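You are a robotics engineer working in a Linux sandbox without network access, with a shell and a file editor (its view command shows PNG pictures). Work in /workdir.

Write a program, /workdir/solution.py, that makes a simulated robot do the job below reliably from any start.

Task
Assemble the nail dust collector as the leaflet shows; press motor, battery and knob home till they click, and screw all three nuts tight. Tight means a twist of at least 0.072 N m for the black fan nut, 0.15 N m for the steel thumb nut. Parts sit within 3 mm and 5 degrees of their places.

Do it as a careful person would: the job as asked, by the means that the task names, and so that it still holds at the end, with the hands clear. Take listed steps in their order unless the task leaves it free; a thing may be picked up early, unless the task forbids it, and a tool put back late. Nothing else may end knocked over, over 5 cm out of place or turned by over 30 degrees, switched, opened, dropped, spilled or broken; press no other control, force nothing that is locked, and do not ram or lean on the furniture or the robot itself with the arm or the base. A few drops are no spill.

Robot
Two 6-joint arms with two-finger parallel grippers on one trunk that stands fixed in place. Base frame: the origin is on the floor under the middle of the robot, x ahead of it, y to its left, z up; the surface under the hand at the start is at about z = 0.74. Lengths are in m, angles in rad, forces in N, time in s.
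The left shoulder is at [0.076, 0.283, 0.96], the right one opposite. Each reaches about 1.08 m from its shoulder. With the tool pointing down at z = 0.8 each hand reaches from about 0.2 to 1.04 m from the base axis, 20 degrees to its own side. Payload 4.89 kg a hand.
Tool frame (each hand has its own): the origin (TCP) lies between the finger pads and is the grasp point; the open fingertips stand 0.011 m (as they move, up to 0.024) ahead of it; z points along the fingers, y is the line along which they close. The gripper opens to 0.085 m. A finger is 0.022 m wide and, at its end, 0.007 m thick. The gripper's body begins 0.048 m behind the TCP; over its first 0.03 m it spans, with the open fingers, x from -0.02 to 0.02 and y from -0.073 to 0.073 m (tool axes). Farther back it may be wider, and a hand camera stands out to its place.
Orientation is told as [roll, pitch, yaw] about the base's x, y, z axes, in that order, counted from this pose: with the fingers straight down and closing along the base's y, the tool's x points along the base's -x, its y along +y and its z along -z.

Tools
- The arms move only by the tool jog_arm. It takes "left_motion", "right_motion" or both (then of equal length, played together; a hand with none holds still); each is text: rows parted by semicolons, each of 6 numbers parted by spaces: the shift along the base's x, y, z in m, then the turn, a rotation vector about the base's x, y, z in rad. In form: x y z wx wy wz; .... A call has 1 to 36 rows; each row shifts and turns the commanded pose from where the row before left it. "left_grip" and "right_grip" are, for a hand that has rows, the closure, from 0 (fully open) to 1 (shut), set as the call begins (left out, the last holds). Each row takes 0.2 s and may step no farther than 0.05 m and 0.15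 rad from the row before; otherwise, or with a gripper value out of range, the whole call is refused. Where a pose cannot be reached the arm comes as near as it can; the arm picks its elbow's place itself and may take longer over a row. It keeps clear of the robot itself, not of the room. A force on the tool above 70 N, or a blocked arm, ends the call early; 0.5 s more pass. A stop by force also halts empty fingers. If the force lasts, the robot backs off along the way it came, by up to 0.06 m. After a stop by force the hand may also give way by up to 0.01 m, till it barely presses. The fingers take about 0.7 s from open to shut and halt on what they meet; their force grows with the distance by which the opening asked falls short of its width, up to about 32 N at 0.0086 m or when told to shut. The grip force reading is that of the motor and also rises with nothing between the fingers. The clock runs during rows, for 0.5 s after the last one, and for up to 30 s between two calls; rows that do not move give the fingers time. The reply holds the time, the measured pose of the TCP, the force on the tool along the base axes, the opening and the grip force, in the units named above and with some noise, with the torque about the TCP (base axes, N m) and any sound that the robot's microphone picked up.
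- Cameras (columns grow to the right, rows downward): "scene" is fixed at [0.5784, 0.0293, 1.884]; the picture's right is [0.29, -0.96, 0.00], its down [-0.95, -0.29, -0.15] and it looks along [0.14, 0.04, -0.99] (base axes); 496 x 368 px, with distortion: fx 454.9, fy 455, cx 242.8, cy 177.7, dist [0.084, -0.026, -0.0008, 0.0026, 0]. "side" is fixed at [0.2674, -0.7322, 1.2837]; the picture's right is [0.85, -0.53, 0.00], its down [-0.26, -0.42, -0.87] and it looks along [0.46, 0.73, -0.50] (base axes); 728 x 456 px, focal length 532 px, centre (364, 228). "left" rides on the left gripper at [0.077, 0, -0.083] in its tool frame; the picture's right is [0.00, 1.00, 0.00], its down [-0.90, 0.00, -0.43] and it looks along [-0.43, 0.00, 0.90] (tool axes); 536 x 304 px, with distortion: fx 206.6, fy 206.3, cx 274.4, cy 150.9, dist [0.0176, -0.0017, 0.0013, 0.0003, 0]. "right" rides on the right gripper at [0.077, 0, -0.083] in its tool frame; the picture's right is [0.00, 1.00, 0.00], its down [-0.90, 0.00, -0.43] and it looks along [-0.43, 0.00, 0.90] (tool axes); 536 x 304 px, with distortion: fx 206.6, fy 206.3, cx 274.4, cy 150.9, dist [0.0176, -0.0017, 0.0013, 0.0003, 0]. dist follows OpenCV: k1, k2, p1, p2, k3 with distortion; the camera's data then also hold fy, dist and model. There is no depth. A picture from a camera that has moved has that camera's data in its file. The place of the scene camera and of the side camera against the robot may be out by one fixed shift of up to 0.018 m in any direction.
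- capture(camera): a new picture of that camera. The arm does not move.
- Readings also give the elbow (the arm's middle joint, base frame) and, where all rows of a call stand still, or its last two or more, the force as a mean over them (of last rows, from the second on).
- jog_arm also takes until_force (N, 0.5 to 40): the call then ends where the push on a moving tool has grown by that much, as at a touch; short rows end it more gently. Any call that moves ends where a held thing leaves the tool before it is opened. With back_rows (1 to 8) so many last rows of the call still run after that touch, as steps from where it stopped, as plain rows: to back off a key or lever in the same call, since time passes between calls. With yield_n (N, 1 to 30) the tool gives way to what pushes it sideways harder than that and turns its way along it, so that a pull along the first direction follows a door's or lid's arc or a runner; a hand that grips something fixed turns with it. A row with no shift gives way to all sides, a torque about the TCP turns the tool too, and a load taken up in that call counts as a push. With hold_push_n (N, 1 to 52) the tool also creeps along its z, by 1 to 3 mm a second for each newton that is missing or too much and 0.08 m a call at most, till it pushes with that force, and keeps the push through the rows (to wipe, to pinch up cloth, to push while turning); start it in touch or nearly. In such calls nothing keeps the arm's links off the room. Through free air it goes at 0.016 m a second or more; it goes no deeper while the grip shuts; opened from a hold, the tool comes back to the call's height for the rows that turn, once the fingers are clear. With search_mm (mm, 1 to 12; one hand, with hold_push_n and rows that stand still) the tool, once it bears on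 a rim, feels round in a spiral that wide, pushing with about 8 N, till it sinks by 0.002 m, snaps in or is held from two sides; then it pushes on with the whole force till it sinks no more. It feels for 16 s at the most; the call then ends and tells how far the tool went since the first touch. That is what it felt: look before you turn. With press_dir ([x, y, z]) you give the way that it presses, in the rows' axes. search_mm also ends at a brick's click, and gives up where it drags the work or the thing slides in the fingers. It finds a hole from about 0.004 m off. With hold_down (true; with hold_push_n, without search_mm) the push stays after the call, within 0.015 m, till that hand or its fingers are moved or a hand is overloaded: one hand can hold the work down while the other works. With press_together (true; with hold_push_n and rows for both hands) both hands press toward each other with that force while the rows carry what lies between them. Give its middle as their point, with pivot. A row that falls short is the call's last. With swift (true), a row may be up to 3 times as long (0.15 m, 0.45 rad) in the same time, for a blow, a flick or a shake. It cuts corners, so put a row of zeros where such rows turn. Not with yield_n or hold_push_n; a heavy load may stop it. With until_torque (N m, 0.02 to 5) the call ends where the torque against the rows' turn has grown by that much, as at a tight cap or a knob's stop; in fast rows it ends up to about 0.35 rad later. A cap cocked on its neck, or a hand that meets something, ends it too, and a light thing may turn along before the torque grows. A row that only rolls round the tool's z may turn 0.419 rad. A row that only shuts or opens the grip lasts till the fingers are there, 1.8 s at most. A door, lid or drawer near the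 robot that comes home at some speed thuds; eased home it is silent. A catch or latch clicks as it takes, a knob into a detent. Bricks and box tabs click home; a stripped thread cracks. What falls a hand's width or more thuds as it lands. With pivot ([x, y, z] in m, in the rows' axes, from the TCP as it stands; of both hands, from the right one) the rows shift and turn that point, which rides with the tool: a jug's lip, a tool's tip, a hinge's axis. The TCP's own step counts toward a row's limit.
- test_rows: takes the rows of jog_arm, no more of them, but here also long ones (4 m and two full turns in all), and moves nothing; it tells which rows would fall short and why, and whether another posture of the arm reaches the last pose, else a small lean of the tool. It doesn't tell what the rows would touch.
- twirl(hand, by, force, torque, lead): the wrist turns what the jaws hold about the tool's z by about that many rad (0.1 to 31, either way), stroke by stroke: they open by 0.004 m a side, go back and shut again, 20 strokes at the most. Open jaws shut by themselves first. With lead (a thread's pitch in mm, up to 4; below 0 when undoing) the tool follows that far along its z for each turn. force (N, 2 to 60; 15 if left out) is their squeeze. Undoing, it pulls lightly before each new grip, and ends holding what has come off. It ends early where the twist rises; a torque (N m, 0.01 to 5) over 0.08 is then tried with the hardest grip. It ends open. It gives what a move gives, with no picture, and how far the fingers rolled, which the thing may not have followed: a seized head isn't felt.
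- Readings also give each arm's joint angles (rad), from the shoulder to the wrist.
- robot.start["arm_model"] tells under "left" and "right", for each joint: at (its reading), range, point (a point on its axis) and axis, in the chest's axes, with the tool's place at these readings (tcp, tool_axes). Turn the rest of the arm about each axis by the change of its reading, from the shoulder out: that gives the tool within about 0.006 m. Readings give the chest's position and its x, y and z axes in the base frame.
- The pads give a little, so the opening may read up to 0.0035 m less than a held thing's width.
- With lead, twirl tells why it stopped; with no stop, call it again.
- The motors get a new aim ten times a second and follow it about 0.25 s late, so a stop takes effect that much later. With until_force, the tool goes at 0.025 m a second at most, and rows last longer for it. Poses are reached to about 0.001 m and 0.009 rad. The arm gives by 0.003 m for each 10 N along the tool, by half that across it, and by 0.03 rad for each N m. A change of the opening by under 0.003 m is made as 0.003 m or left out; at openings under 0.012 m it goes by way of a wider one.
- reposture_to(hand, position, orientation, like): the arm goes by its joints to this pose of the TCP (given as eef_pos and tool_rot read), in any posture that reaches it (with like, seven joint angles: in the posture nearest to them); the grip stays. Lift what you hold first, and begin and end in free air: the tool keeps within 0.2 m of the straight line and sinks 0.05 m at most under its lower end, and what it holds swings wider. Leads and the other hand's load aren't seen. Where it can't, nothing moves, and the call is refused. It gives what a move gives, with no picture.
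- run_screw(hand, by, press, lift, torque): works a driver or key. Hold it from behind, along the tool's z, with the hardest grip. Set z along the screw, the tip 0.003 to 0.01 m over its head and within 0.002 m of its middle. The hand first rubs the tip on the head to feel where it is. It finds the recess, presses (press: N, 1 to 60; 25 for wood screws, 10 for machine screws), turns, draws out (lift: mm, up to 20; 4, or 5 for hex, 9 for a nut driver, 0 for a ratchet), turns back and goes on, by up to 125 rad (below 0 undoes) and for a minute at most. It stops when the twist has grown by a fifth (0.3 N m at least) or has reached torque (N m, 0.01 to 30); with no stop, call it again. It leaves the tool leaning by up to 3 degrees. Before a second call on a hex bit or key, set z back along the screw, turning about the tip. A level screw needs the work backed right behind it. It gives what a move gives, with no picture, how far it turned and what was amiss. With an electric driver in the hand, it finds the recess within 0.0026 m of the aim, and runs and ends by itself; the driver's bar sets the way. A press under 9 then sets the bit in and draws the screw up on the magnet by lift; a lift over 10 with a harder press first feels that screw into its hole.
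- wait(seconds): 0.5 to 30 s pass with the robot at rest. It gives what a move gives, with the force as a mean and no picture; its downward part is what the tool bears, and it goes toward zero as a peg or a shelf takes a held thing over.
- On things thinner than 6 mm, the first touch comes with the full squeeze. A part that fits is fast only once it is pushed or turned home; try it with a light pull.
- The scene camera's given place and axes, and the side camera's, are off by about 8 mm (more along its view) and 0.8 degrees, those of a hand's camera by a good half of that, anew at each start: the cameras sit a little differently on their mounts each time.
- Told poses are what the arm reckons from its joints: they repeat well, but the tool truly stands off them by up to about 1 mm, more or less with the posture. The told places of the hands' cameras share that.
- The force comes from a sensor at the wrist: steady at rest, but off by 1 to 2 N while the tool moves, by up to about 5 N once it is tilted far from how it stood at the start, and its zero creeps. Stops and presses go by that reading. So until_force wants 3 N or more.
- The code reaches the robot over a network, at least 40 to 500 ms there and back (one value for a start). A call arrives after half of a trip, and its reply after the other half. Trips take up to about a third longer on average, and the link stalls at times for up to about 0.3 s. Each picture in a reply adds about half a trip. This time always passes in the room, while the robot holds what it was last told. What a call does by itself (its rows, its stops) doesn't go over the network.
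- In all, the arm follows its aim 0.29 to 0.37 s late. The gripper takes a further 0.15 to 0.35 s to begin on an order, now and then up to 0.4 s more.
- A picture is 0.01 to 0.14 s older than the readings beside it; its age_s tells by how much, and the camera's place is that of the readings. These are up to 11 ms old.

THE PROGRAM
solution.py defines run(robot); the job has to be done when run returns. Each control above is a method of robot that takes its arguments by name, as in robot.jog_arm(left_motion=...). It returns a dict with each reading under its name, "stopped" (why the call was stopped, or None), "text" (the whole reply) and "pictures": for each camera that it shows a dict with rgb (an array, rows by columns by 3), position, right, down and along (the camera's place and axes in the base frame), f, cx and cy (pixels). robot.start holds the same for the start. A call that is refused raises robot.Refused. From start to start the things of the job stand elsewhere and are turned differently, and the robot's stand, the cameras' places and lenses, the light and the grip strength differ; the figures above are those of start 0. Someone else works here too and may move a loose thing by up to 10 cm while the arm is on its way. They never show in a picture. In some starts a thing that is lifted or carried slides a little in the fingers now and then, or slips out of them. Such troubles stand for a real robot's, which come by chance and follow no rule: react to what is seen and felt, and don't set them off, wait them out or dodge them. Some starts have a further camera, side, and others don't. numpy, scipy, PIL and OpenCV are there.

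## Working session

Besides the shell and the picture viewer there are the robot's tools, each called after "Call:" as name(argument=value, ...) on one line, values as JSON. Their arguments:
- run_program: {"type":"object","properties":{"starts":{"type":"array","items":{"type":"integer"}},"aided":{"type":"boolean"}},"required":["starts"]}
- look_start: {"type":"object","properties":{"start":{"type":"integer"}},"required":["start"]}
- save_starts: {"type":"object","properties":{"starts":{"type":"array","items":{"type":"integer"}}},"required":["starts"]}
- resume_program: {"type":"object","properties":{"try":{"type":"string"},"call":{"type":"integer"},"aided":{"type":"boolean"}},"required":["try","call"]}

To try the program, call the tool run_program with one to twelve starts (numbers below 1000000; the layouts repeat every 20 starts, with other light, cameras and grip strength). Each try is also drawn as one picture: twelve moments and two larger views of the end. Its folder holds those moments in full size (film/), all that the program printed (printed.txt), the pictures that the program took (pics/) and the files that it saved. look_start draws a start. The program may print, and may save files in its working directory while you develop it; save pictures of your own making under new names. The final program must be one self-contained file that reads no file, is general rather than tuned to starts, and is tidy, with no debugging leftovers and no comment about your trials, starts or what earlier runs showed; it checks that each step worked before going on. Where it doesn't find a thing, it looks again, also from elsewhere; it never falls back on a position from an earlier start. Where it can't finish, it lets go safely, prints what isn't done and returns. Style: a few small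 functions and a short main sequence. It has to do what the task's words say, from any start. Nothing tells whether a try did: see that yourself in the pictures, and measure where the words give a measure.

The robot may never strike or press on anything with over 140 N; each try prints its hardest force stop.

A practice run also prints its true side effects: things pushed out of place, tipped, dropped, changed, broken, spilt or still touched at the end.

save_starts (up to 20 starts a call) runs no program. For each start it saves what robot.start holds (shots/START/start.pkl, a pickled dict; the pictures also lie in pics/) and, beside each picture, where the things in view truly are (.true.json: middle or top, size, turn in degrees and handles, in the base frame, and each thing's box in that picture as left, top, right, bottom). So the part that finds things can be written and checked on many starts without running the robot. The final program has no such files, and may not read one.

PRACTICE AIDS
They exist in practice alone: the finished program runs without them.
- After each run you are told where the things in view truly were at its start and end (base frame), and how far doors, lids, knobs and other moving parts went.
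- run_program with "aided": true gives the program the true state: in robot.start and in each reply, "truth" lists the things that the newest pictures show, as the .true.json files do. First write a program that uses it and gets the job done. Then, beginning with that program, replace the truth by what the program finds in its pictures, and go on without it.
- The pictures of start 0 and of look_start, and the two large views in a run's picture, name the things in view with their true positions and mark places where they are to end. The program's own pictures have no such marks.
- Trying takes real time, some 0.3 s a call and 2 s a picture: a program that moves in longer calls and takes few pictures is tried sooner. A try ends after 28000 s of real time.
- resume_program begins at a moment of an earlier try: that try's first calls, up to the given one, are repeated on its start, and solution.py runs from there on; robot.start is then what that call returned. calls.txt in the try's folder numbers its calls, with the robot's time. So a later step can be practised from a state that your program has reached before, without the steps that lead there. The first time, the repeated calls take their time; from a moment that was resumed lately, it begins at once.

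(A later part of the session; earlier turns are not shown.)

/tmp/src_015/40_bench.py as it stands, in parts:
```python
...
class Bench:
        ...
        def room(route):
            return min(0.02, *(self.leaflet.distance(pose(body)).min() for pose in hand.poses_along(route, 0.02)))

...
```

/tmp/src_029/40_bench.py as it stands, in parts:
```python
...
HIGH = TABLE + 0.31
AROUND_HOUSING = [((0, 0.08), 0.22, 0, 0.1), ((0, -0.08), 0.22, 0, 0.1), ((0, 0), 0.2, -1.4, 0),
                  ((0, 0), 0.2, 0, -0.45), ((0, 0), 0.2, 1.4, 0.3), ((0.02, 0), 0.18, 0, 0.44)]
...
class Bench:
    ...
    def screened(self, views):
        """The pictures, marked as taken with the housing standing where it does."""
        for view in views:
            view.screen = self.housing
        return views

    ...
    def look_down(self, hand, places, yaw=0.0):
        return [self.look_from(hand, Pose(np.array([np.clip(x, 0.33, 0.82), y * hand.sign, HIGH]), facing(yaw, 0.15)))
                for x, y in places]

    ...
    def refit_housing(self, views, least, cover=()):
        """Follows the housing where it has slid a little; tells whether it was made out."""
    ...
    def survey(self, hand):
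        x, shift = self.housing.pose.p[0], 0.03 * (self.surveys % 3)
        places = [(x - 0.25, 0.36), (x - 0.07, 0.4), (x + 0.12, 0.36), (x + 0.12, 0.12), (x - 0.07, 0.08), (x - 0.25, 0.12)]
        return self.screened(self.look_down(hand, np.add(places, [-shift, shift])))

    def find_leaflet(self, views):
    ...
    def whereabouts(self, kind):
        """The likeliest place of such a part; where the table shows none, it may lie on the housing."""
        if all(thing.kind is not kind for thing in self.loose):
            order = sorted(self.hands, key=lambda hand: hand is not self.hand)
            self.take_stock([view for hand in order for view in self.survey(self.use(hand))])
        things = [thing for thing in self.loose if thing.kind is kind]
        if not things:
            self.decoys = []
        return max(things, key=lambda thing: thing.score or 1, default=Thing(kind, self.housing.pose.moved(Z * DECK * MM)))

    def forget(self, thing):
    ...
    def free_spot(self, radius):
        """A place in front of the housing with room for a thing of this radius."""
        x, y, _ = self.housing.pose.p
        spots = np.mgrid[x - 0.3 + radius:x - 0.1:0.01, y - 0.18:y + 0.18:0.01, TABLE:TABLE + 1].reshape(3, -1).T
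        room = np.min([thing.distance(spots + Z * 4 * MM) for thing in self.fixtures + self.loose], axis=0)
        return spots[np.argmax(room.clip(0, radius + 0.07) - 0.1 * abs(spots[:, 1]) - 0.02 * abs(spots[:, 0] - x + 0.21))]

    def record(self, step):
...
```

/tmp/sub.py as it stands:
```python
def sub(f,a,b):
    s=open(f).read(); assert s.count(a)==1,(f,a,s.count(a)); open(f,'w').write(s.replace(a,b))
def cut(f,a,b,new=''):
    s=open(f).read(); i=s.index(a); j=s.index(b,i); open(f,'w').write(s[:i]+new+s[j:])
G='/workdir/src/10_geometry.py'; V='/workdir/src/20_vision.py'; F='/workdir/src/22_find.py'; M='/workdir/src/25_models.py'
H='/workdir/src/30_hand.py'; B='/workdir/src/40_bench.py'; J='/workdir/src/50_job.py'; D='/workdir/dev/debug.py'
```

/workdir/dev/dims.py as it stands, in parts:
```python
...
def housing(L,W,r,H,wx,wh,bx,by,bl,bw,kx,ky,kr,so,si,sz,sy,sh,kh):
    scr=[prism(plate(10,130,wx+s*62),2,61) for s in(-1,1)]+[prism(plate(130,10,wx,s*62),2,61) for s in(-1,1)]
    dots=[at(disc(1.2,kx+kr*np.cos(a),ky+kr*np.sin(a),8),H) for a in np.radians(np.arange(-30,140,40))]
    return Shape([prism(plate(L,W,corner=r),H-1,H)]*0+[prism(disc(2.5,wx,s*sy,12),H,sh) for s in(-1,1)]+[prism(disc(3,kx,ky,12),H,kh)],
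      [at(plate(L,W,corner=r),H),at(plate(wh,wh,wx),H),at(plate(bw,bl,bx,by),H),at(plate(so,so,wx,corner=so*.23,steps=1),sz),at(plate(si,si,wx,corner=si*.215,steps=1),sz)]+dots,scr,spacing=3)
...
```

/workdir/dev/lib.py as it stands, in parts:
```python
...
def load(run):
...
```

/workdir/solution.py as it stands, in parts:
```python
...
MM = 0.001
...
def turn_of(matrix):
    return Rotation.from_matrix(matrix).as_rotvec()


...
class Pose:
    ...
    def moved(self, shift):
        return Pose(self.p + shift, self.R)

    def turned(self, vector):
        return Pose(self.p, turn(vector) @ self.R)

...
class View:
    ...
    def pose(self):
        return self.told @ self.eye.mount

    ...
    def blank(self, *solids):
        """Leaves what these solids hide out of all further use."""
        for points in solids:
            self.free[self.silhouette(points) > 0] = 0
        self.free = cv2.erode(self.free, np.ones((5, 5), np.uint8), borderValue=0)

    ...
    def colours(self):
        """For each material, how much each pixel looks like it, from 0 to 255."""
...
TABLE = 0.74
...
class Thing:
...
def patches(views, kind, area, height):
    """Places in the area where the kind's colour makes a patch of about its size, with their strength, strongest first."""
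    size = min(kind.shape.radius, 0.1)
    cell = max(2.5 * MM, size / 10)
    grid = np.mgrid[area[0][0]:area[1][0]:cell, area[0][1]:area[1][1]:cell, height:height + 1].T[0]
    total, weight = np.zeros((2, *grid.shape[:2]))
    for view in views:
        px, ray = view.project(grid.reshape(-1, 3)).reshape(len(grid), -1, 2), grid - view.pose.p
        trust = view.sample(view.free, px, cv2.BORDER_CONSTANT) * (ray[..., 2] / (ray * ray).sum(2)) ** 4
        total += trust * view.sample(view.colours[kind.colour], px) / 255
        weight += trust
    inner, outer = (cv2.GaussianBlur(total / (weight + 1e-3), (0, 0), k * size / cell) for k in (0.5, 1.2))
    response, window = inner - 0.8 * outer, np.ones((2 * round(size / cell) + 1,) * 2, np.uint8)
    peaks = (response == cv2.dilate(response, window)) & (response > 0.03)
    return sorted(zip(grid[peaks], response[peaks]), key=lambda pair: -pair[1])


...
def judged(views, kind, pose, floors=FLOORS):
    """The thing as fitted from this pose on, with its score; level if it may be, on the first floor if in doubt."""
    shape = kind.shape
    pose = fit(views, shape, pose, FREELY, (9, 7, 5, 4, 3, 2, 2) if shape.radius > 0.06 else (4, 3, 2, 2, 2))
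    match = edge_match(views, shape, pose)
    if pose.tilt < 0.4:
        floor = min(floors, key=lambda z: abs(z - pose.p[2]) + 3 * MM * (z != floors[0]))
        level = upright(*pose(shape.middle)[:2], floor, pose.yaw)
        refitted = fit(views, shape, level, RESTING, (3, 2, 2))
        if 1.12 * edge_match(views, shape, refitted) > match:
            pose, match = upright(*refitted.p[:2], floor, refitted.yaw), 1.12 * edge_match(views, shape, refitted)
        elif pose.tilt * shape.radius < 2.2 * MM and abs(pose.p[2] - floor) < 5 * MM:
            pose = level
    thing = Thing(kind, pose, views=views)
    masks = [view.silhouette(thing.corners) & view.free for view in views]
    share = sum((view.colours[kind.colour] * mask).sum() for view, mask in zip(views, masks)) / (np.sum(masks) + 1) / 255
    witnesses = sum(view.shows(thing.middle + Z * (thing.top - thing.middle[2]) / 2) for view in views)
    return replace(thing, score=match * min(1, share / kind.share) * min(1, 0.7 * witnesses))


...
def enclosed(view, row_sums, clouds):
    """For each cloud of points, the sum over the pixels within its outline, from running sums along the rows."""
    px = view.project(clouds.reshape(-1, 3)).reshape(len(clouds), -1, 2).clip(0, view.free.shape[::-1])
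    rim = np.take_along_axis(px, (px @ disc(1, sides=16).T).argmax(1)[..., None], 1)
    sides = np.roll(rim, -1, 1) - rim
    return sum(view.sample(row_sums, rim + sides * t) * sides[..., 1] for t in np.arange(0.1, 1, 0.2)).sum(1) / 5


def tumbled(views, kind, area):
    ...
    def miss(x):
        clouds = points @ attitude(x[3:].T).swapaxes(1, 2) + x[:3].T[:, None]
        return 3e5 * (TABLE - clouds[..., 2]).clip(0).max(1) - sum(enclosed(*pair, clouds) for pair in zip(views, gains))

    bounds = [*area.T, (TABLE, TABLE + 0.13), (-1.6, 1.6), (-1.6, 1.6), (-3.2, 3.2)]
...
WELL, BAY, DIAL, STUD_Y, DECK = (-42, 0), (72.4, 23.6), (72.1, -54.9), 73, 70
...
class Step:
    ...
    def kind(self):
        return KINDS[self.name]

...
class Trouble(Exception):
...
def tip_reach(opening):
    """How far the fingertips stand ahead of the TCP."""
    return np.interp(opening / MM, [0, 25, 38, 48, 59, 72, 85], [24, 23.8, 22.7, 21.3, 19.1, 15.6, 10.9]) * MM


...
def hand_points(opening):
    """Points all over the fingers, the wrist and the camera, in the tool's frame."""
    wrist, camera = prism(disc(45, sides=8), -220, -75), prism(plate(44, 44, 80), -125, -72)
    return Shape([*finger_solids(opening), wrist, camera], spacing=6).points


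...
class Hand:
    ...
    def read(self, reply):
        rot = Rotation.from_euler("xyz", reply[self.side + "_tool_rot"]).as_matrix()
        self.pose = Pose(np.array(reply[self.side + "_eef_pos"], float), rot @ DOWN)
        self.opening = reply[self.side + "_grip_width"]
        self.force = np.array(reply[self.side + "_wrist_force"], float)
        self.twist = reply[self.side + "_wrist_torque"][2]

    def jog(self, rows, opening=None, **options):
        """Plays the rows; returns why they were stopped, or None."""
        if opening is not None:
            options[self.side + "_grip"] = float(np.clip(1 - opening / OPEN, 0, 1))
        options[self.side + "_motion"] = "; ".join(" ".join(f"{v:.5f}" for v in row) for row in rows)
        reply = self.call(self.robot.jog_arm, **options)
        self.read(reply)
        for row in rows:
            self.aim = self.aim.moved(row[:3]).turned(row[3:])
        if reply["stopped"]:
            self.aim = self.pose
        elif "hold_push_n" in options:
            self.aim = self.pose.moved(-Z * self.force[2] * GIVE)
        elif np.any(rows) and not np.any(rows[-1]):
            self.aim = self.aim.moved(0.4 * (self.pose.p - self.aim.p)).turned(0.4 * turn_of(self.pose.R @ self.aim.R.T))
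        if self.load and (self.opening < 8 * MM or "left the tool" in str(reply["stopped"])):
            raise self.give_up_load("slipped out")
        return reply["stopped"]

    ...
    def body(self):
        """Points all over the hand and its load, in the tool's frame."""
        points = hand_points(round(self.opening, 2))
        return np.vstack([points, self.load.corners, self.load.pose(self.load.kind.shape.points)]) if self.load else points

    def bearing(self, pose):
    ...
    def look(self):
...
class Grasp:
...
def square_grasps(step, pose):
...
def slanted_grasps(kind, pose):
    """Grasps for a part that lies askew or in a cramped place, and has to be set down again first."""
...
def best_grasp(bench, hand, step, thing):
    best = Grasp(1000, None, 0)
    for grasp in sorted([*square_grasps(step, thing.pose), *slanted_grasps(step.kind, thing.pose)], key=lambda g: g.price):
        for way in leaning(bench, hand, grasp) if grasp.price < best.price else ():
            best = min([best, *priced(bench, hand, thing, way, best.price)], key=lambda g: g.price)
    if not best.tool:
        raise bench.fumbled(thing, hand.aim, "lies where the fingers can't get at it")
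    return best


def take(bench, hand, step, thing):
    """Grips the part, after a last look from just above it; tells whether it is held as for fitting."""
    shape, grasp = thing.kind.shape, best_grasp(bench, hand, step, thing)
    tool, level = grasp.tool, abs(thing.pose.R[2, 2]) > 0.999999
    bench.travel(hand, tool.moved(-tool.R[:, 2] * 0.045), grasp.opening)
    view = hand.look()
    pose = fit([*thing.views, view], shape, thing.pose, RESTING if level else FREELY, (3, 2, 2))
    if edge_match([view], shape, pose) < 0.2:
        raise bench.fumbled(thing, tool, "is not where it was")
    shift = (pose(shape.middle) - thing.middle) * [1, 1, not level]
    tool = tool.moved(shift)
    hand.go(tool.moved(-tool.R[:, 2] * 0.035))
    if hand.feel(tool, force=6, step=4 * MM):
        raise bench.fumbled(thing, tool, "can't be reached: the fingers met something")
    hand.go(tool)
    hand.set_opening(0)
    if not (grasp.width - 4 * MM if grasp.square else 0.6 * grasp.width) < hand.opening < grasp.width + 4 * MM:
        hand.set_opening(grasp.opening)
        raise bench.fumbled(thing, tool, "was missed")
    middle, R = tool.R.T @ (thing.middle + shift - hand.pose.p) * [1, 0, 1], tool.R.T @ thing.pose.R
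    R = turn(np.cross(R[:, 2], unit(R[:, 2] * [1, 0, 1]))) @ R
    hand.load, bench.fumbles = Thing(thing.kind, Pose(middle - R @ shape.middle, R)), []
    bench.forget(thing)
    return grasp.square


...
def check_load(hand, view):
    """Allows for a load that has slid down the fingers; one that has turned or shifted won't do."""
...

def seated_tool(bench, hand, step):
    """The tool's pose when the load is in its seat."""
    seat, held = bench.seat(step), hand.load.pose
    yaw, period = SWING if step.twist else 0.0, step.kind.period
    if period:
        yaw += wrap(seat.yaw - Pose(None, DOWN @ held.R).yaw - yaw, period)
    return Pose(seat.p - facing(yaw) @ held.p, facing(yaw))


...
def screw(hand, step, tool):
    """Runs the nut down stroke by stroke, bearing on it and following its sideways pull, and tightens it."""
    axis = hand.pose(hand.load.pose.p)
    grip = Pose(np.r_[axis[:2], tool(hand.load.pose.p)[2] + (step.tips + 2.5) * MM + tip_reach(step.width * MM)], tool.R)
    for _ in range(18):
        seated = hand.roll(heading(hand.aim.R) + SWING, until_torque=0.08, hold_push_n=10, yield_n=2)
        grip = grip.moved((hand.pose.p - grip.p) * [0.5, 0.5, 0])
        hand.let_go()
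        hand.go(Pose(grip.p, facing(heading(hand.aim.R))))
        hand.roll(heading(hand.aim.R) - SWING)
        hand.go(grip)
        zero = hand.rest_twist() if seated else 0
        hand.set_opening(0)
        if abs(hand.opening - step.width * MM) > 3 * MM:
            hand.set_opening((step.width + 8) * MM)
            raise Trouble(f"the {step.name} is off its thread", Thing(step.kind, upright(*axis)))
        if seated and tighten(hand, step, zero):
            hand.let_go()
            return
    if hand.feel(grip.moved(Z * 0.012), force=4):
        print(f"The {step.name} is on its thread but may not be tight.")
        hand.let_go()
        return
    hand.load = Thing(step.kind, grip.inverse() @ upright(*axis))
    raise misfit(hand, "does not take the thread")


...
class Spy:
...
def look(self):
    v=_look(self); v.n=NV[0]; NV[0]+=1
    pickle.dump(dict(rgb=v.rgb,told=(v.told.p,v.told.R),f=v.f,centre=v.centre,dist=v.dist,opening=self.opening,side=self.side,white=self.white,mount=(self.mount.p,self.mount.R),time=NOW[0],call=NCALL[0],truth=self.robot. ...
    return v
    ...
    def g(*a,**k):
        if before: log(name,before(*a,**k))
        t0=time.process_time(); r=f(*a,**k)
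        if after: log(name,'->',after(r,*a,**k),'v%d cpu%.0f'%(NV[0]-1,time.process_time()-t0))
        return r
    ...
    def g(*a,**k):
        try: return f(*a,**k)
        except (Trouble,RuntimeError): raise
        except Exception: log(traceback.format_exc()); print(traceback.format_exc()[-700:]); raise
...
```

```bash
cd /workdir; ./py - <<'E'
exec(open('/tmp/sub.py').read())
sub(F,'"""Places in the area where the kind\'s colour makes a patch of about its size, with their strength, strongest first."""','"""Where in the area the kind\'s colour makes a patch of about its size, and how strongly; the strongest first."""')
sub(F,'''    share = sum((view.colours[kind.colour] * mask).sum() for view, mask in zip(views, masks)) / (np.sum(masks) + 1) / 255
''','''    coloured = sum((view.colours[kind.colour] * mask).sum() for view, mask in zip(views, masks))
    share = coloured / (np.sum(masks) + 1) / 255
''')
sub(F,'''        return 3e5 * (TABLE - clouds[..., 2]).clip(0).max(1) - sum(enclosed(*pair, clouds) for pair in zip(views, gains))
''','''        sunk = (TABLE - clouds[..., 2]).clip(0).max(1)
        return 3e5 * sunk - sum(enclosed(view, gain, clouds) for view, gain in zip(views, gains))
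''')
sub(H,'''            self.aim = self.aim.moved(0.4 * (self.pose.p - self.aim.p)).turned(0.4 * turn_of(self.pose.R @ self.aim.R.T))
''','''            off, askew = self.pose.p - self.aim.p, turn_of(self.pose.R @ self.aim.R.T)
            self.aim = self.aim.moved(0.4 * off).turned(0.4 * askew)
''')
sub(H,'''        points = hand_points(round(self.opening, 2))
        return np.vstack([points, self.load.corners, self.load.pose(self.load.kind.shape.points)]) if self.load else points
''','''        points, load = hand_points(round(self.opening, 2)), self.load
        return np.vstack([points, load.corners, load.pose(load.kind.shape.points)]) if load else points
''')
sub(B,'''        x, shift = self.housing.pose.p[0], 0.03 * (self.surveys % 3)
        places = [(x - 0.25, 0.36), (x - 0.07, 0.4), (x + 0.12, 0.36), (x + 0.12, 0.12), (x - 0.07, 0.08), (x - 0.25, 0.12)]
        return self.screened(self.look_down(hand, np.add(places, [-shift, shift])))
''','''        x, shift = self.housing.pose.p[0], 0.03 * (self.surveys % 3)
        return self.screened(self.look_down(hand, np.add(OVER_TABLE, [x - shift, shift])))
''')
sub(B,'AROUND_HOUSING = ','OVER_TABLE = [(-0.25, 0.36), (-0.07, 0.4), (0.12, 0.36), (0.12, 0.12), (-0.07, 0.08), (-0.25, 0.12)]\nAROUND_HOUSING = ')
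sub(B,'''        return max(things, key=lambda thing: thing.score or 1, default=Thing(kind, self.housing.pose.moved(Z * DECK * MM)))
''','''            return Thing(kind, self.housing.pose.moved(Z * DECK * MM))
        return max(things, key=lambda thing: thing.score or 1)
''')
sub(B,'''        return spots[np.argmax(room.clip(0, radius + 0.07) - 0.1 * abs(spots[:, 1]) - 0.02 * abs(spots[:, 0] - x + 0.21))]
''','''        remoteness = 0.1 * abs(spots[:, 1]) + 0.02 * abs(spots[:, 0] - x + 0.21)
        return spots[np.argmax(room.clip(0, radius + 0.07) - remoteness)]
''')
sub(J,'''    best = Grasp(1000, None, 0)
    for grasp in sorted([*square_grasps(step, thing.pose), *slanted_grasps(step.kind, thing.pose)], key=lambda g: g.price):
''','''    best, grasps = Grasp(1000, None, 0), [*square_grasps(step, thing.pose), *slanted_grasps(step.kind, thing.pose)]
    for grasp in sorted(grasps, key=lambda g: g.price):
''')
sub(J,'''        view = hand.look()
        check_load(hand, view)
        view.blank(view.tool(hand.load.corners))
        if step.kind.shape.radius < 0.06 and not (
                bench.refit_housing([view, *bench.housing.views * (not attempt)], 0.25) or bench.refit_housing([view], 0.33)):
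            raise Trouble("the housing is not where it was")
''','''        last_look(bench, hand, () if attempt else bench.housing.views)
''')
sub(J,'''def seated_tool(''','''def last_look(bench, hand, earlier_views):
    """Checks the load from just over its seat and, unless the load hides it, the housing's place."""
    view = hand.look()
    check_load(hand, view)
    view.blank(view.tool(hand.load.corners))
    if hand.load.kind.shape.radius < 0.06 and not (
            bench.refit_housing([view, *earlier_views], 0.25) or bench.refit_housing([view], 0.33)):
        raise Trouble("the housing is not where it was")


def seated_tool(''')
sub(J,'''    axis = hand.pose(hand.load.pose.p)
    grip = Pose(np.r_[axis[:2], tool(hand.load.pose.p)[2] + (step.tips + 2.5) * MM + tip_reach(step.width * MM)], tool.R)
''','''    axis, foot = hand.pose(hand.load.pose.p), tool(hand.load.pose.p)[2]
    grip = Pose(np.r_[axis[:2], foot + (step.tips + 2.5) * MM + tip_reach(step.width * MM)], tool.R)
''')
E
awk 'length>120 {print FILENAME": "FNR": "length}' src/*.py; diff -r /tmp/src_029 src | grep -c '^[<>]'; grep -n -A9 "def whereabouts" src/40_bench.py; ./mk; python3 -c "
import ast,sys
t=ast.parse(open('/workdir/solution.py').read())
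names={n.id for n in ast.walk(t) if isinstance(n,ast.Name) and isinstance(n.ctx,ast.Load)}|{n.attr for n in ast.walk(t) if isinstance(n,ast.Attribute)}
for n in ast.walk(t):
    if isinstance(n,(ast.FunctionDef,ast.ClassDef)) and n.name not in names and not n.name.startswith('__'): print('unused def',n.name)
    if isinstance(n,ast.Name) and isinstance(n.ctx,ast.Store) and n.id not in names and n.id!='_': print('unused',n.id,n.lineno)
print(sorted(((n.end_lineno-n.lineno+1,n.name) for n in ast.walk(t) if isinstance(n,ast.FunctionDef)),reverse=True)[:8])
"; wc solution.py; grep -n "open(\|pickle\|import " solution.py
```

```text
50
203:    def whereabouts(self, kind):
204-        """The likeliest place of such a part; where the table shows none, it may lie on the housing."""
205-        if all(thing.kind is not kind for thing in self.loose):
206-            order = sorted(self.hands, key=lambda hand: hand is not self.hand)
207-            self.take_stock([view for hand in order for view in self.survey(self.use(hand))])
208-        things = [thing for thing in self.loose if thing.kind is kind]
209-        if not things:
210-            self.decoys = []
211-            return Thing(kind, self.housing.pose.moved(Z * DECK * MM))
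212-        return max(things, key=lambda thing: thing.score or 1)
unused def run
[(30, 'fit'), (28, '__init__'), (25, 'screw'), (24, 'tumbled'), (24, 'take'), (22, 'colours'), (19, 'judged'), (19, 'jog')]
 1537  8969 73263 solution.py
6:import math
7:from dataclasses import dataclass, replace
8:from functools import cache, cached_property
9:from itertools import product
11:import cv2
12:import numpy as np
13:from scipy.optimize import differential_evolution
14:from scipy.spatial import ConvexHull
15:from scipy.spatial.transform import Rotation
```

Call:
run_program(starts=[115,116,117,118,119,120,121,122,123,124])

```text
start 115: the program ran to its end; ended at 1242 s after 685 calls; force stops 0; side effects: none; picture: runs/030_start115/film.png
truly, at the start (base frame, m): dust collector housing middle [0.671, 0.006, 0.79], turned -78.0 degrees; fan impeller middle [0.718, 0.208, 0.761], turned 85.0 degrees; pleated filter middle [0.794, 0.392, 0.76], turned -50.0 degrees; copper grille middle [0.713, -0.25, 0.764], turned -90.0 degrees; wrist pad middle [0.813, -0.419, 0.759], turned -12.0 degrees; fan motor middle [0.6, 0.228, 0.77], turned -74.0 degrees; black fan nut middle [0.648, 0.434, 0.75], turned 88.0 degrees; steel thumb nut middle [0.563, -0.438, 0.752], turned 172.0 degrees; steel thumb nut middle [0.59, -0.27, 0.754], turned -37.0 degrees; battery pack middle [0.511, -0.349, 0.766], turned 122.0 degrees; speed knob middle [0.818, 0.273, 0.748], turned 123.0 degrees; left dust collector parts board middle [0.673, 0.282, 0.744], turned -90.0 degrees; right dust collector parts board middle [0.673, -0.302, 0.744], turned -90.0 degrees
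truly, at the end (base frame, m): dust collector housing middle [0.668, 0.005, 0.79], turned -76.0 degrees; fan impeller middle [0.657, 0.045, 0.769], turned 103.0 degrees; pleated filter middle [0.657, 0.046, 0.813], turned -76.0 degrees; copper grille middle [0.658, 0.046, 0.826], turned 104.0 degrees; wrist pad middle [0.708, -0.06, 0.825], turned -76.0 degrees; fan motor middle [0.657, 0.046, 0.77], turned -77.0 degrees; steel thumb nut middle [0.728, 0.063, 0.836], turned -178.0 degrees; steel thumb nut middle [0.587, 0.028, 0.836], turned 84.0 degrees; battery pack middle [0.708, -0.059, 0.802], turned 104.0 degrees; speed knob middle [0.631, -0.078, 0.818], turned 132.0 degrees; right dust collector parts board middle [0.673, -0.302, 0.744], turned -90.0 degrees; left dust collector parts board middle [0.673, 0.282, 0.744], turned -90.0 degrees

start 116: the program ran to its end; ended at 1382 s after 640 calls; force stops 0; side effects: none; picture: runs/030_start116/film.png
truly, at the start (base frame, m): dust collector housing middle [0.634, -0.026, 0.79], turned -95.0 degrees; fan impeller middle [0.674, 0.18, 0.761], turned 168.0 degrees; pleated filter middle [0.753, 0.388, 0.76], turned 98.0 degrees; copper grille middle [0.663, -0.25, 0.764], turned -90.0 degrees; wrist pad middle [0.694, -0.402, 0.762], turned -128.0 degrees; fan motor middle [0.539, 0.397, 0.77], turned -142.0 degrees; black fan nut middle [0.587, 0.303, 0.755], turned 105.0 degrees; steel thumb nut middle [0.542, -0.263, 0.754], turned -55.0 degrees; steel thumb nut middle [0.387, -0.457, 0.747], turned -32.0 degrees; battery pack middle [0.382, -0.252, 0.762], turned 169.0 degrees; speed knob middle [0.576, 0.186, 0.756], turned 24.0 degrees; right dust collector parts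 board middle [0.623, -0.302, 0.744], turned -90.0 degrees; left dust collector parts board middle [0.618, 0.285, 0.744], turned -92.0 degrees; square teal gel bottle middle [0.744, -0.322, 1.5], turned -90.0 degrees; square brown gel bottle middle [0.744, -0.384, 1.5], turned -90.0 degrees; right polish display parts board middle [0.848, -0.282, 1.464], turned -90.0 degrees
truly, at the end (base frame, m): dust collector housing middle [0.631, -0.027, 0.79], turned -94.0 degrees; fan impeller middle [0.634, 0.015, 0.769], turned 175.0 degrees; pleated filter middle [0.634, 0.015, 0.813], turned 86.0 degrees; copper grille middle [0.635, 0.016, 0.826], turned -94.0 degrees; wrist pad middle [0.649, -0.101, 0.825], turned -94.0 degrees; fan motor middle [0.635, 0.015, 0.77], turned 175.0 degrees; black fan nut middle [0.635, 0.015, 0.789], turned -130.0 degrees; steel thumb nut middle [0.562, 0.021, 0.836], turned 58.0 degrees; steel thumb nut middle [0.707, 0.01, 0.836], turned 87.0 degrees; battery pack middle [0.65, -0.1, 0.802], turned 85.0 degrees; speed knob middle [0.571, -0.094, 0.818], turned 25.0 degrees; right dust collector parts board middle [0.623, -0.302, 0.744], turned -90.0 degrees; left dust collector parts board middle [0.618, 0.285, 0.744], turned -92.0 degrees

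start 117: the program ran to its end; ended at 1290 s after 709 calls; force stops 0; side effects: none; picture: runs/030_start117/film.png
truly, at the start (base frame, m): dust collector housing middle [0.861, 0.029, 0.79], turned -81.0 degrees; fan impeller middle [0.918, 0.241, 0.761], turned 26.0 degrees; pleated filter middle [0.937, 0.414, 0.76], turned 77.0 degrees; copper grille middle [0.913, -0.2, 0.764], turned -90.0 degrees; wrist pad middle [0.927, -0.361, 0.762], turned 56.0 degrees; fan motor middle [0.798, 0.402, 0.77], turned -90.0 degrees; black fan nut middle [0.793, 0.332, 0.755], turned -90.0 degrees; steel thumb nut middle [0.796, -0.276, 0.754], turned 132.0 degrees; steel thumb nut middle [0.679, -0.413, 0.747], turned -56.0 degrees; battery pack middle [0.685, -0.271, 0.762], turned -2.0 degrees; speed knob middle [0.831, 0.459, 0.756], turned 140.0 degrees; left dust collector parts board middle [0.873, 0.332, 0.744], turned -90.0 degrees
truly, at the end (base frame, m): dust collector housing middle [0.821, 0.03, 0.79], turned -80.0 degrees; fan impeller middle [0.814, 0.071, 0.769], turned 54.0 degrees; pleated filter middle [0.814, 0.071, 0.813], turned 100.0 degrees; copper grille middle [0.814, 0.071, 0.826], turned 100.0 degrees; wrist pad middle [0.857, -0.037, 0.825], turned 100.0 degrees; fan motor middle [0.814, 0.071, 0.77], turned -80.0 degrees; black fan nut middle [0.814, 0.071, 0.789], turned 23.0 degrees; steel thumb nut middle [0.742, 0.058, 0.836], turned -112.0 degrees; steel thumb nut middle [0.886, 0.084, 0.836], turned 67.0 degrees; battery pack middle [0.858, -0.037, 0.802], turned -80.0 degrees; speed knob middle [0.78, -0.051, 0.818], turned 134.0 degrees

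start 118: the program ran to its end; ended at 1354 s after 734 calls; force stops 0; side effects: none; picture: runs/030_start118/film.png
truly, at the start (base frame, m): dust collector housing middle [0.636, -0.017, 0.79], turned -102.0 degrees; fan impeller middle [0.685, 0.214, 0.761], turned -90.0 degrees; pleated filter middle [0.712, 0.378, 0.76], turned -120.0 degrees; copper grille middle [0.663, -0.25, 0.764], turned -90.0 degrees; wrist pad middle [0.72, -0.382, 0.762], turned -96.0 degrees; fan motor middle [0.539, 0.392, 0.77], turned -177.0 degrees; black fan nut middle [0.586, 0.287, 0.755], turned 79.0 degrees; steel thumb nut middle [0.481, -0.311, 0.747], turned -85.0 degrees; steel thumb nut middle [0.393, -0.286, 0.747], turned 133.0 degrees; battery pack middle [0.536, -0.446, 0.767], turned -110.0 degrees; speed knob middle [0.547, 0.185, 0.756], turned -52.0 degrees; right dust collector parts board middle [0.623, -0.302, 0.744], turned -90.0 degrees; left dust collector parts board middle [0.623, 0.282, 0.744], turned -90.0 degrees; dust collector leaflet middle [0.871, 0.036, 0.873], turned -90.0 degrees
truly, at the end (base frame, m): dust collector housing middle [0.634, -0.018, 0.79], turned -101.0 degrees; fan impeller middle [0.643, 0.023, 0.769], turned -102.0 degrees; pleated filter middle [0.643, 0.023, 0.813], turned -102.0 degrees; copper grille middle [0.643, 0.023, 0.826], turned -101.0 degrees; wrist pad middle [0.643, -0.094, 0.825], turned -102.0 degrees; fan motor middle [0.643, 0.023, 0.77], turned 168.0 degrees; black fan nut middle [0.643, 0.023, 0.789], turned -172.0 degrees; steel thumb nut middle [0.571, 0.038, 0.836], turned 30.0 degrees; steel thumb nut middle [0.714, 0.009, 0.836], turned -78.0 degrees; battery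 pack middle [0.644, -0.093, 0.802], turned -102.0 degrees; speed knob middle [0.566, -0.078, 0.818], turned -46.0 degrees; right dust collector parts board middle [0.623, -0.302, 0.744], turned -90.0 degrees; left dust collector parts board middle [0.623, 0.282, 0.744], turned -90.0 degrees

start 119: the program ran to its end; ended at 1241 s after 606 calls; force stops 0; side effects: none; picture: runs/030_start119/film.png
truly, at the start (base frame, m): dust collector housing middle [0.669, -0.013, 0.79], turned -91.0 degrees; fan impeller middle [0.675, 0.191, 0.761], turned -92.0 degrees; pleated filter middle [0.761, 0.337, 0.759], turned 85.0 degrees; copper grille middle [0.663, -0.25, 0.764], turned -90.0 degrees; wrist pad middle [0.755, -0.397, 0.762], turned -146.0 degrees; fan motor middle [0.543, 0.334, 0.77], turned -92.0 degrees; black fan nut middle [0.588, 0.378, 0.755], turned -166.0 degrees; steel thumb nut middle [0.503, -0.438, 0.752], turned 146.0 degrees; steel thumb nut middle [0.444, -0.248, 0.747], turned -30.0 degrees; battery pack middle [0.527, -0.363, 0.77], turned -56.0 degrees; speed knob middle [0.594, 0.228, 0.756], turned -172.0 degrees; right dust collector parts board middle [0.623, -0.302, 0.744], turned -90.0 degrees; left dust collector parts board middle [0.616, 0.261, 0.744], turned -92.0 degrees
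truly, at the end (base frame, m): dust collector housing middle [0.668, -0.014, 0.79], turned -90.0 degrees; fan impeller middle [0.668, 0.028, 0.769], turned -92.0 degrees; pleated filter middle [0.668, 0.028, 0.813], turned 90.0 degrees; copper grille middle [0.668, 0.028, 0.826], turned -90.0 degrees; wrist pad middle [0.692, -0.087, 0.825], turned -90.0 degrees; fan motor middle [0.668, 0.028, 0.77], turned -91.0 degrees; black fan nut middle [0.668, 0.028, 0.789], turned -59.0 degrees; steel thumb nut middle [0.741, 0.028, 0.836], turned -15.0 degrees; steel thumb nut middle [0.595, 0.028, 0.836], turned 84.0 degrees; battery pack middle [0.691, -0.086, 0.802], turned -90.0 degrees; speed knob middle [0.612, -0.086, 0.818], turned -171.0 degrees; right dust collector parts board middle [0.623, -0.302, 0.744], turned -90.0 degrees; left dust collector parts board middle [0.616, 0.261, 0.744], turned -92.0 degrees

start 120: the program ran to its end; ended at 1113 s after 573 calls; force stops 0; side effects: none; picture: runs/030_start120/film.png
truly, at the start (base frame, m): dust collector housing middle [0.727, 0.034, 0.79], turned -105.0 degrees; fan impeller middle [0.785, 0.264, 0.761], turned -90.0 degrees; pleated filter middle [0.863, 0.455, 0.759], turned -129.0 degrees; copper grille middle [0.763, -0.2, 0.764], turned -90.0 degrees; wrist pad middle [0.79, -0.347, 0.762], turned 149.0 degrees; fan motor middle [0.644, 0.354, 0.77], turned 28.0 degrees; black fan nut middle [0.713, 0.406, 0.755], turned 28.0 degrees; steel thumb nut middle [0.647, -0.262, 0.754], turned 31.0 degrees; steel thumb nut middle [0.606, -0.31, 0.754], turned -17.0 degrees; battery pack middle [0.578, -0.382, 0.767], turned -11.0 degrees; speed knob middle [0.649,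 0.229, 0.756], turned 165.0 degrees; left dust collector parts board middle [0.723, 0.332, 0.744], turned -90.0 degrees; right dust collector parts board middle [0.723, -0.252, 0.744], turned -90.0 degrees
truly, at the end (base frame, m): dust collector housing middle [0.727, 0.033, 0.79], turned -104.0 degrees; pleated filter middle [0.737, 0.074, 0.813], turned -104.0 degrees; copper grille middle [0.738, 0.074, 0.826], turned 76.0 degrees; wrist pad middle [0.732, -0.043, 0.825], turned 75.0 degrees; fan motor middle [0.737, 0.074, 0.77], turned -16.0 degrees; black fan nut middle [0.737, 0.074, 0.789], turned 143.0 degrees; steel thumb nut middle [0.808, 0.056, 0.836], turned 142.0 degrees; steel thumb nut middle [0.666, 0.092, 0.836], turned 68.0 degrees; battery pack middle [0.732, -0.042, 0.802], turned -105.0 degrees; speed knob middle [0.655, -0.023, 0.818], turned 177.0 degrees; left dust collector parts board middle [0.723, 0.332, 0.744], turned -90.0 degrees; right dust collector parts board middle [0.723, -0.252, 0.744], turned -90.0 degrees

start 121: the program ran to its end; ended at 1191 s after 619 calls; force stops 0; side effects: none; picture: runs/030_start121/film.png
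truly, at the start (base frame, m): dust collector housing middle [0.771, 0.029, 0.79], turned -104.0 degrees; fan impeller middle [0.835, 0.264, 0.761], turned -90.0 degrees; pleated filter middle [0.912, 0.441, 0.759], turned 62.0 degrees; copper grille middle [0.813, -0.2, 0.764], turned -90.0 degrees; wrist pad middle [0.753, -0.342, 0.762], turned -79.0 degrees; fan motor middle [0.713, 0.443, 0.77], turned -23.0 degrees; black fan nut middle [0.756, 0.315, 0.755], turned -56.0 degrees; steel thumb nut middle [0.651, -0.169, 0.754], turned -78.0 degrees; steel thumb nut middle [0.498, -0.356, 0.747], turned 173.0 degrees; battery pack middle [0.625, -0.282, 0.767], turned 10.0 degrees; speed knob middle [0.731, 0.382, 0.756], turned -144.0 degrees; right dust collector parts board middle [0.773, -0.252, 0.744], turned -90.0 degrees; left dust collector parts board middle [0.773, 0.332, 0.744], turned -90.0 degrees
truly, at the end (base frame, m): dust collector housing middle [0.769, 0.029, 0.79], turned -104.0 degrees; fan impeller middle [0.779, 0.07, 0.769], turned -104.0 degrees; pleated filter middle [0.778, 0.07, 0.813], turned 76.0 degrees; copper grille middle [0.779, 0.07, 0.826], turned 77.0 degrees; wrist pad middle [0.775, -0.047, 0.825], turned -104.0 degrees; fan motor middle [0.779, 0.07, 0.77], turned -13.0 degrees; black fan nut middle [0.779, 0.07, 0.789], turned 61.0 degrees; steel thumb nut middle [0.849, 0.053, 0.836], turned 34.0 degrees; steel thumb nut middle [0.708, 0.087, 0.836], turned -69.0 degrees; battery pack middle [0.775, -0.046, 0.802], turned 76.0 degrees; speed knob middle [0.698, -0.028, 0.818], turned -148.0 degrees; left dust collector parts board middle [0.773, 0.332, 0.744], turned -90.0 degrees

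start 122: the program ran to its end; ended at 1202 s after 637 calls; force stops 0; side effects: none; picture: runs/030_start122/film.png
truly, at the start (base frame, m): dust collector housing middle [0.606, -0.029, 0.79], turned -92.0 degrees; fan impeller middle [0.685, 0.214, 0.761], turned -90.0 degrees; pleated filter middle [0.668, 0.385, 0.76], turned 77.0 degrees; copper grille middle [0.663, -0.25, 0.764], turned -90.0 degrees; wrist pad middle [0.643, -0.423, 0.762], turned -157.0 degrees; fan motor middle [0.554, 0.373, 0.77], turned 135.0 degrees; black fan nut middle [0.606, 0.239, 0.755], turned 131.0 degrees; steel thumb nut middle [0.448, -0.237, 0.747], turned 0.0 degrees; steel thumb nut middle [0.456, -0.313, 0.747], turned 47.0 degrees; battery pack middle [0.393, -0.269, 0.762], turned 176.0 degrees; speed knob middle [0.546, 0.186, 0.756], turned -170.0 degrees; left dust collector parts board middle [0.623, 0.282, 0.744], turned -90.0 degrees; right dust collector parts board middle [0.623, -0.302, 0.744], turned -90.0 degrees; dust collector leaflet middle [0.863, -0.01, 0.873], turned -90.0 degrees
truly, at the end (base frame, m): dust collector housing middle [0.604, -0.03, 0.79], turned -92.0 degrees; fan impeller middle [0.605, 0.012, 0.769], turned -93.0 degrees; pleated filter middle [0.606, 0.012, 0.813], turned 88.0 degrees; copper grille middle [0.606, 0.012, 0.826], turned -92.0 degrees; wrist pad middle [0.626, -0.103, 0.825], turned -92.0 degrees; fan motor middle [0.605, 0.012, 0.77], turned 178.0 degrees; black fan nut middle [0.605, 0.012, 0.789], turned -121.0 degrees; steel thumb nut middle [0.679, 0.009, 0.836], turned 108.0 degrees; steel thumb nut middle [0.533, 0.014, 0.836], turned 153.0 degrees; battery pack middle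 [0.626, -0.103, 0.802], turned 88.0 degrees; speed knob middle [0.547, -0.1, 0.818], turned -167.0 degrees; right dust collector parts board middle [0.623, -0.302, 0.744], turned -90.0 degrees; left dust collector parts board middle [0.623, 0.282, 0.744], turned -90.0 degrees

start 123: the program ran to its end; ended at 1218 s after 660 calls; force stops 0; side effects: none; picture: runs/030_start123/film.png
truly, at the start (base frame, m): dust collector housing middle [0.66, 0.077, 0.79], turned -84.0 degrees; fan impeller middle [0.735, 0.314, 0.761], turned -90.0 degrees; pleated filter middle [0.764, 0.461, 0.76], turned -70.0 degrees; copper grille middle [0.713, -0.15, 0.764], turned -90.0 degrees; wrist pad middle [0.742, -0.306, 0.762], turned 96.0 degrees; fan motor middle [0.593, 0.267, 0.77], turned 100.0 degrees; black fan nut middle [0.613, 0.434, 0.755], turned -179.0 degrees; steel thumb nut middle [0.59, -0.158, 0.754], turned 176.0 degrees; steel thumb nut middle [0.47, -0.229, 0.747], turned 97.0 degrees; battery pack middle [0.52, -0.169, 0.767], turned -64.0 degrees; speed knob middle [0.601, 0.517, 0.754], turned 39.0 degrees; left dust collector parts board middle [0.673, 0.382, 0.744], turned -90.0 degrees; right dust collector parts board middle [0.673, -0.202, 0.744], turned -90.0 degrees
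truly, at the end (base frame, m): dust collector housing middle [0.659, 0.076, 0.79], turned -84.0 degrees; fan impeller middle [0.654, 0.117, 0.769], turned -84.0 degrees; pleated filter middle [0.655, 0.117, 0.813], turned -84.0 degrees; copper grille middle [0.654, 0.118, 0.826], turned 96.0 degrees; wrist pad middle [0.69, 0.007, 0.825], turned 96.0 degrees; fan motor middle [0.654, 0.117, 0.77], turned 96.0 degrees; black fan nut middle [0.654, 0.117, 0.789], turned -69.0 degrees; steel thumb nut middle [0.582, 0.109, 0.836], turned -72.0 degrees; steel thumb nut middle [0.727, 0.125, 0.836], turned -71.0 degrees; battery pack middle [0.69, 0.007, 0.802], turned -84.0 degrees; speed knob middle [0.612, -0.002, 0.818], turned 133.0 degrees; left dust collector parts board middle [0.673, 0.382, 0.744], turned -90.0 degrees; right dust collector parts board middle [0.673, -0.202, 0.744], turned -90.0 degrees

start 124: the program ran to its end; ended at 1819 s after 865 calls; force stops 0; side effects: none; picture: runs/030_start124/film.png
truly, at the start (base frame, m): dust collector housing middle [0.599, -0.005, 0.79], turned -89.0 degrees; fan impeller middle [0.685, 0.214, 0.761], turned -90.0 degrees; pleated filter middle [0.762, 0.371, 0.759], turned -139.0 degrees; copper grille middle [0.663, -0.25, 0.764], turned -90.0 degrees; wrist pad middle [0.642, -0.419, 0.762], turned 161.0 degrees; fan motor middle [0.54, 0.375, 0.77], turned 83.0 degrees; black fan nut middle [0.589, 0.222, 0.755], turned -21.0 degrees; steel thumb nut middle [0.532, -0.329, 0.754], turned -50.0 degrees; steel thumb nut middle [0.439, -0.29, 0.747], turned 0.0 degrees; battery pack middle [0.538, -0.22, 0.77], turned 10.0 degrees; speed knob middle [0.614, 0.341, 0.756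], turned 13.0 degrees; left dust collector parts board middle [0.623, 0.282, 0.744], turned -90.0 degrees; right dust collector parts board middle [0.623, -0.302, 0.744], turned -90.0 degrees; dust collector leaflet middle [0.876, -0.025, 0.873], turned -90.0 degrees
truly, at the end (base frame, m): dust collector housing middle [0.597, -0.005, 0.79], turned -88.0 degrees; fan impeller middle [0.595, 0.037, 0.769], turned -88.0 degrees; pleated filter middle [0.595, 0.037, 0.813], turned -88.0 degrees; copper grille middle [0.595, 0.037, 0.826], turned -88.0 degrees; wrist pad middle [0.623, -0.076, 0.825], turned 92.0 degrees; fan motor middle [0.595, 0.037, 0.77], turned 92.0 degrees; black fan nut middle [0.595, 0.037, 0.789], turned 91.0 degrees; steel thumb nut middle [0.668, 0.04, 0.836], turned 69.0 degrees; steel thumb nut middle [0.522, 0.034, 0.836], turned -167.0 degrees; battery pack middle [0.623, -0.076, 0.802], turned 92.0 degrees; speed knob middle [0.544, -0.079, 0.818], turned 158.0 degrees; right dust collector parts board middle [0.623, -0.302, 0.744], turned -90.0 degrees; left dust collector parts board middle [0.623, 0.282, 0.744], turned -90.0 degrees
```

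```bash
cd /workdir; cp solution.py /tmp/solution_030.py; cp -r src /tmp/src_030; ls runs/030_start124 runs/030_start124/pics | head -20; sed -n '1,3p;200,203p' runs/030_start124/calls.txt | cut -c1-420; for s in 115 116 117 118 119 120 121 122 123 124; do echo $s $(wc -c < runs/030_start$s/printed.txt) $(grep -c "left the tool" runs/030_start$s/calls.txt) $(grep -ci "thud" runs/030_start$s/calls.txt); done
```

```text
runs/030_start124:
calls.txt
film
film.png
pics
printed.txt
solution.py

runs/030_start124/pics:
000_left.json
000_left.png
000_right.json
000_right.png
000_scene.json
000_scene.png
000_side.json
000_side.png
005_right.json
005_right.png
007_right.json
1 2.2 s jog_arm
2 4.5 s jog_arm
3 7.2 s jog_arm
200 409.6 s jog_arm
201 412.1 s jog_arm
202 413.4 s jog_arm
203 416.8 s jog_arm
115 0 0 0
116 0 0 0
117 0 0 0
118 0 0 0
119 0 0 0
120 0 0 0
121 0 0 0
122 0 0 0
123 0 0 0
124 0 0 0
```

```bash
cd /workdir; for r in 028_start104 027_start104; do grep -E "calibrate|refit_housing|find_housing" runs/$r/log.txt | sed 's/ cpu[0-9]*//; s/  */ /g' | cut -c1-150 | head -16; echo; done; ls -d runs/*_start{4,24,44,64,84,104} 2>/dev/null; ./py - <<'E'
import glob,re,json,numpy as np
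fs=sorted(glob.glob('runs/030_start124/pics/*.json')); T={int(l.split()[0]):float(l.split()[1]) for l in open('runs/030_start124/calls.txt')}
print(len(fs)); print(' '.join('%s%s@%d'%(f.split('/')[-1][:3],f.split('_')[-1][0],T.get(int(f.split('/')[-1][:3]),0)) for f in fs[30:]))
E
```

```text
8@14 find_housing -> housing [596.8 2. 740. ] y-88.3 t0.0 s0.60 v2
21@50 calibrate -> True [598.6 -5. 740. ] y-88.7 t0.0 m0.62 mount [-3.9 2.9 -2.9] [ 3.8 -11.1 3.7] v8
48@98 calibrate -> True [595.9 -5.7 740. ] y-88.4 t0.0 m0.55 mount [ 3.9 2.5 -12.2] [-10.2 -6.2 -3.3] v20
91@203 refit_housing -> True [594.7 -4.5 740. ] y-88.5 t0.0 ['0.28', '0.73'] v33
112@252 refit_housing -> True [597.1 -4.8 740. ] y-88.6 t0.0 ['0.53', '0.57', '0.33'] v38
124@283 refit_housing -> True [594.4 -6.5 740. ] y-88.4 t0.0 ['0.34', '0.74'] v40
145@325 refit_housing -> True [596.1 -6.5 740. ] y-88.4 t0.0 ['0.53', '0.64', '0.37'] v45
154@346 refit_housing -> True [593.7 -6.8 740. ] y-88.4 t0.0 ['0.27', '0.76'] v47
175@387 refit_housing -> True [593.8 -6.8 740. ] y-88.3 t0.0 ['0.32', '0.27', '0.75'] v52
215@459 refit_housing -> True [594.3 -5.9 740. ] y-88.4 t0.0 ['0.47'] v53
255@532 refit_housing -> True [595.7 -7.7 740. ] y-88.4 t0.0 ['0.46'] v54
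267@561 refit_housing -> True [594.4 -7.8 740. ] y-88.2 t0.0 ['0.28', '0.74'] v56
355@758 refit_housing -> False [594.4 -7.8 740. ] y-88.2 t0.0 ['0.44', '0.14'] v62
361@766 find_housing -> housing [594. -7.4 740. ] y-88.0 t0.0 s0.75 v65
365@776 refit_housing -> True [593.5 -5.8 740. ] y-88.1 t0.0 ['0.28', '0.70'] v67
370@788 refit_housing -> True [596.9 -6.3 740. ] y-88.2 t0.0 ['0.59', '0.75'] v69

8@14 find_housing -> housing [596.9 1.9 740. ] y-88.3 t0.0 s0.60 v2
21@51 calibrate -> True [598.6 -4.9 740. ] y-88.6 t0.0 m0.62 mount [-4.4 2.8 -3. ] [ 3.1 -9. 2.6] v8
48@100 calibrate -> True [595.3 -5.8 740. ] y-88.5 t0.0 m0.56 mount [ 3.7 2.3 -12.3] [-10.8 -6.2 -3.7] v20
84@196 refit_housing -> True [595.5 -5.7 740. ] y-88.6 t0.0 ['0.10', '0.60', '0.21', '0.56', '0.61'] v32
95@220 refit_housing -> True [594.5 -4.9 740. ] y-88.4 t0.0 ['0.28', '0.71'] v34
116@263 refit_housing -> True [596.6 -4.9 740. ] y-88.4 t0.0 ['0.50', '0.65', '0.34'] v39
126@284 refit_housing -> True [594.3 -5.1 740. ] y-88.4 t0.0 ['0.27', '0.76'] v41
153@333 refit_housing -> True [594. -5.2 740. ] y-88.5 t0.0 ['0.28', '0.74'] v47
207@435 refit_housing -> True [594.3 -4.9 740. ] y-88.4 t0.0 ['0.28', '0.75'] v60
225@471 refit_housing -> True [596.1 -5. 740. ] y-88.5 t0.0 ['0.30', '0.71'] v66
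242@516 refit_housing -> True [596.5 -5.1 740. ] y-88.3 t0.0 ['0.44', '0.33', '0.64'] v71
260@556 refit_housing -> True [595. -6. 740.] y-87.8 t0.0 ['0.53', '0.76'] v73
309@648 refit_housing -> False [595. -6. 740.] y-87.8 t0.0 ['0.04', '0.04'] v85
344@714 refit_housing -> False [595. -6. 740.] y-87.8 t0.0 ['0.04', '0.03'] v87
350@722 find_housing -> housing [471.2 -70.3 740. ] y-21.4 t0.0 s0.68 v90
354@735 refit_housing -> True [471.8 -70.4 740. ] y-21.5 t0.0 ['0.61', '0.74'] v92

runs/010_start24
runs/014_start44
runs/017_start24
runs/018_start64
runs/019_start64
runs/022_start64
runs/025_start84
runs/026_start64
runs/027_start104
runs/028_start104
167
077l@160 079l@164 084l@176 089l@188 092l@195 096l@203 105l@216 116l@236 119l@241 122l@249 127l@257 130l@262 133l@266 146l@293 148l@298 152l@306 156l@313 159l@316 163l@324 172l@340 180l@359 182l@365 185l@372 190l@384 193l@391 196l@399 205l@420 284l@568 286l@574 289l@577 294l@615 297l@621 300l@630 309l@649 316l@663 318l@665 321r@669 324r@675 327r@680 331r@692 334r@699 338r@707 346r@722 354r@736 356r@738 359r@744 363r@751 366r@756 369r@765 382l@791 384l@796 387l@801 392l@808 395l@814 398l@822 402l@833 405l@840 408l@848 424r@885 426r@892 429r@899 433r@909 437r@917 440r@926 447r@943 522r@1091 524r@1096 527r@1105 532r@1116 535r@1123 538r@1130 545r@1144 618r@1289 620r@1293 623r@1299 627r@1305 630r@1313 633r@1321 641r@1334 652r@1354 654r@1357 657r@1361 661r@1371 664r@1376 667r@1379 676r@1395 683r@1413 685r@1417 688l@1422 690l@1426 693l@1435 697l@1445 700l@1452 703l@1457 716l@1487 718l@1493 721l@1498 725l@1504 728l@1508 731l@1513 743r@1551 745r@1554 747r@1556 749r@1560 752r@1581 754r@1584 756r@1586 758r@1590 760r@1610 774l@1641 776l@1647 779l@1652 783l@1658 787l@1664 790l@1669 798l@1687 807l@1707 817l@1724 834r@1761 836r@1762 839r@1767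 843r@1773 846r@1779 849r@1787 865l@1818 867l@0 870l@0 874l@0 877l@0 880l@0 895l@0 900l@0 903l@0 906l@0 914l@0 923l@0 925l@0
```

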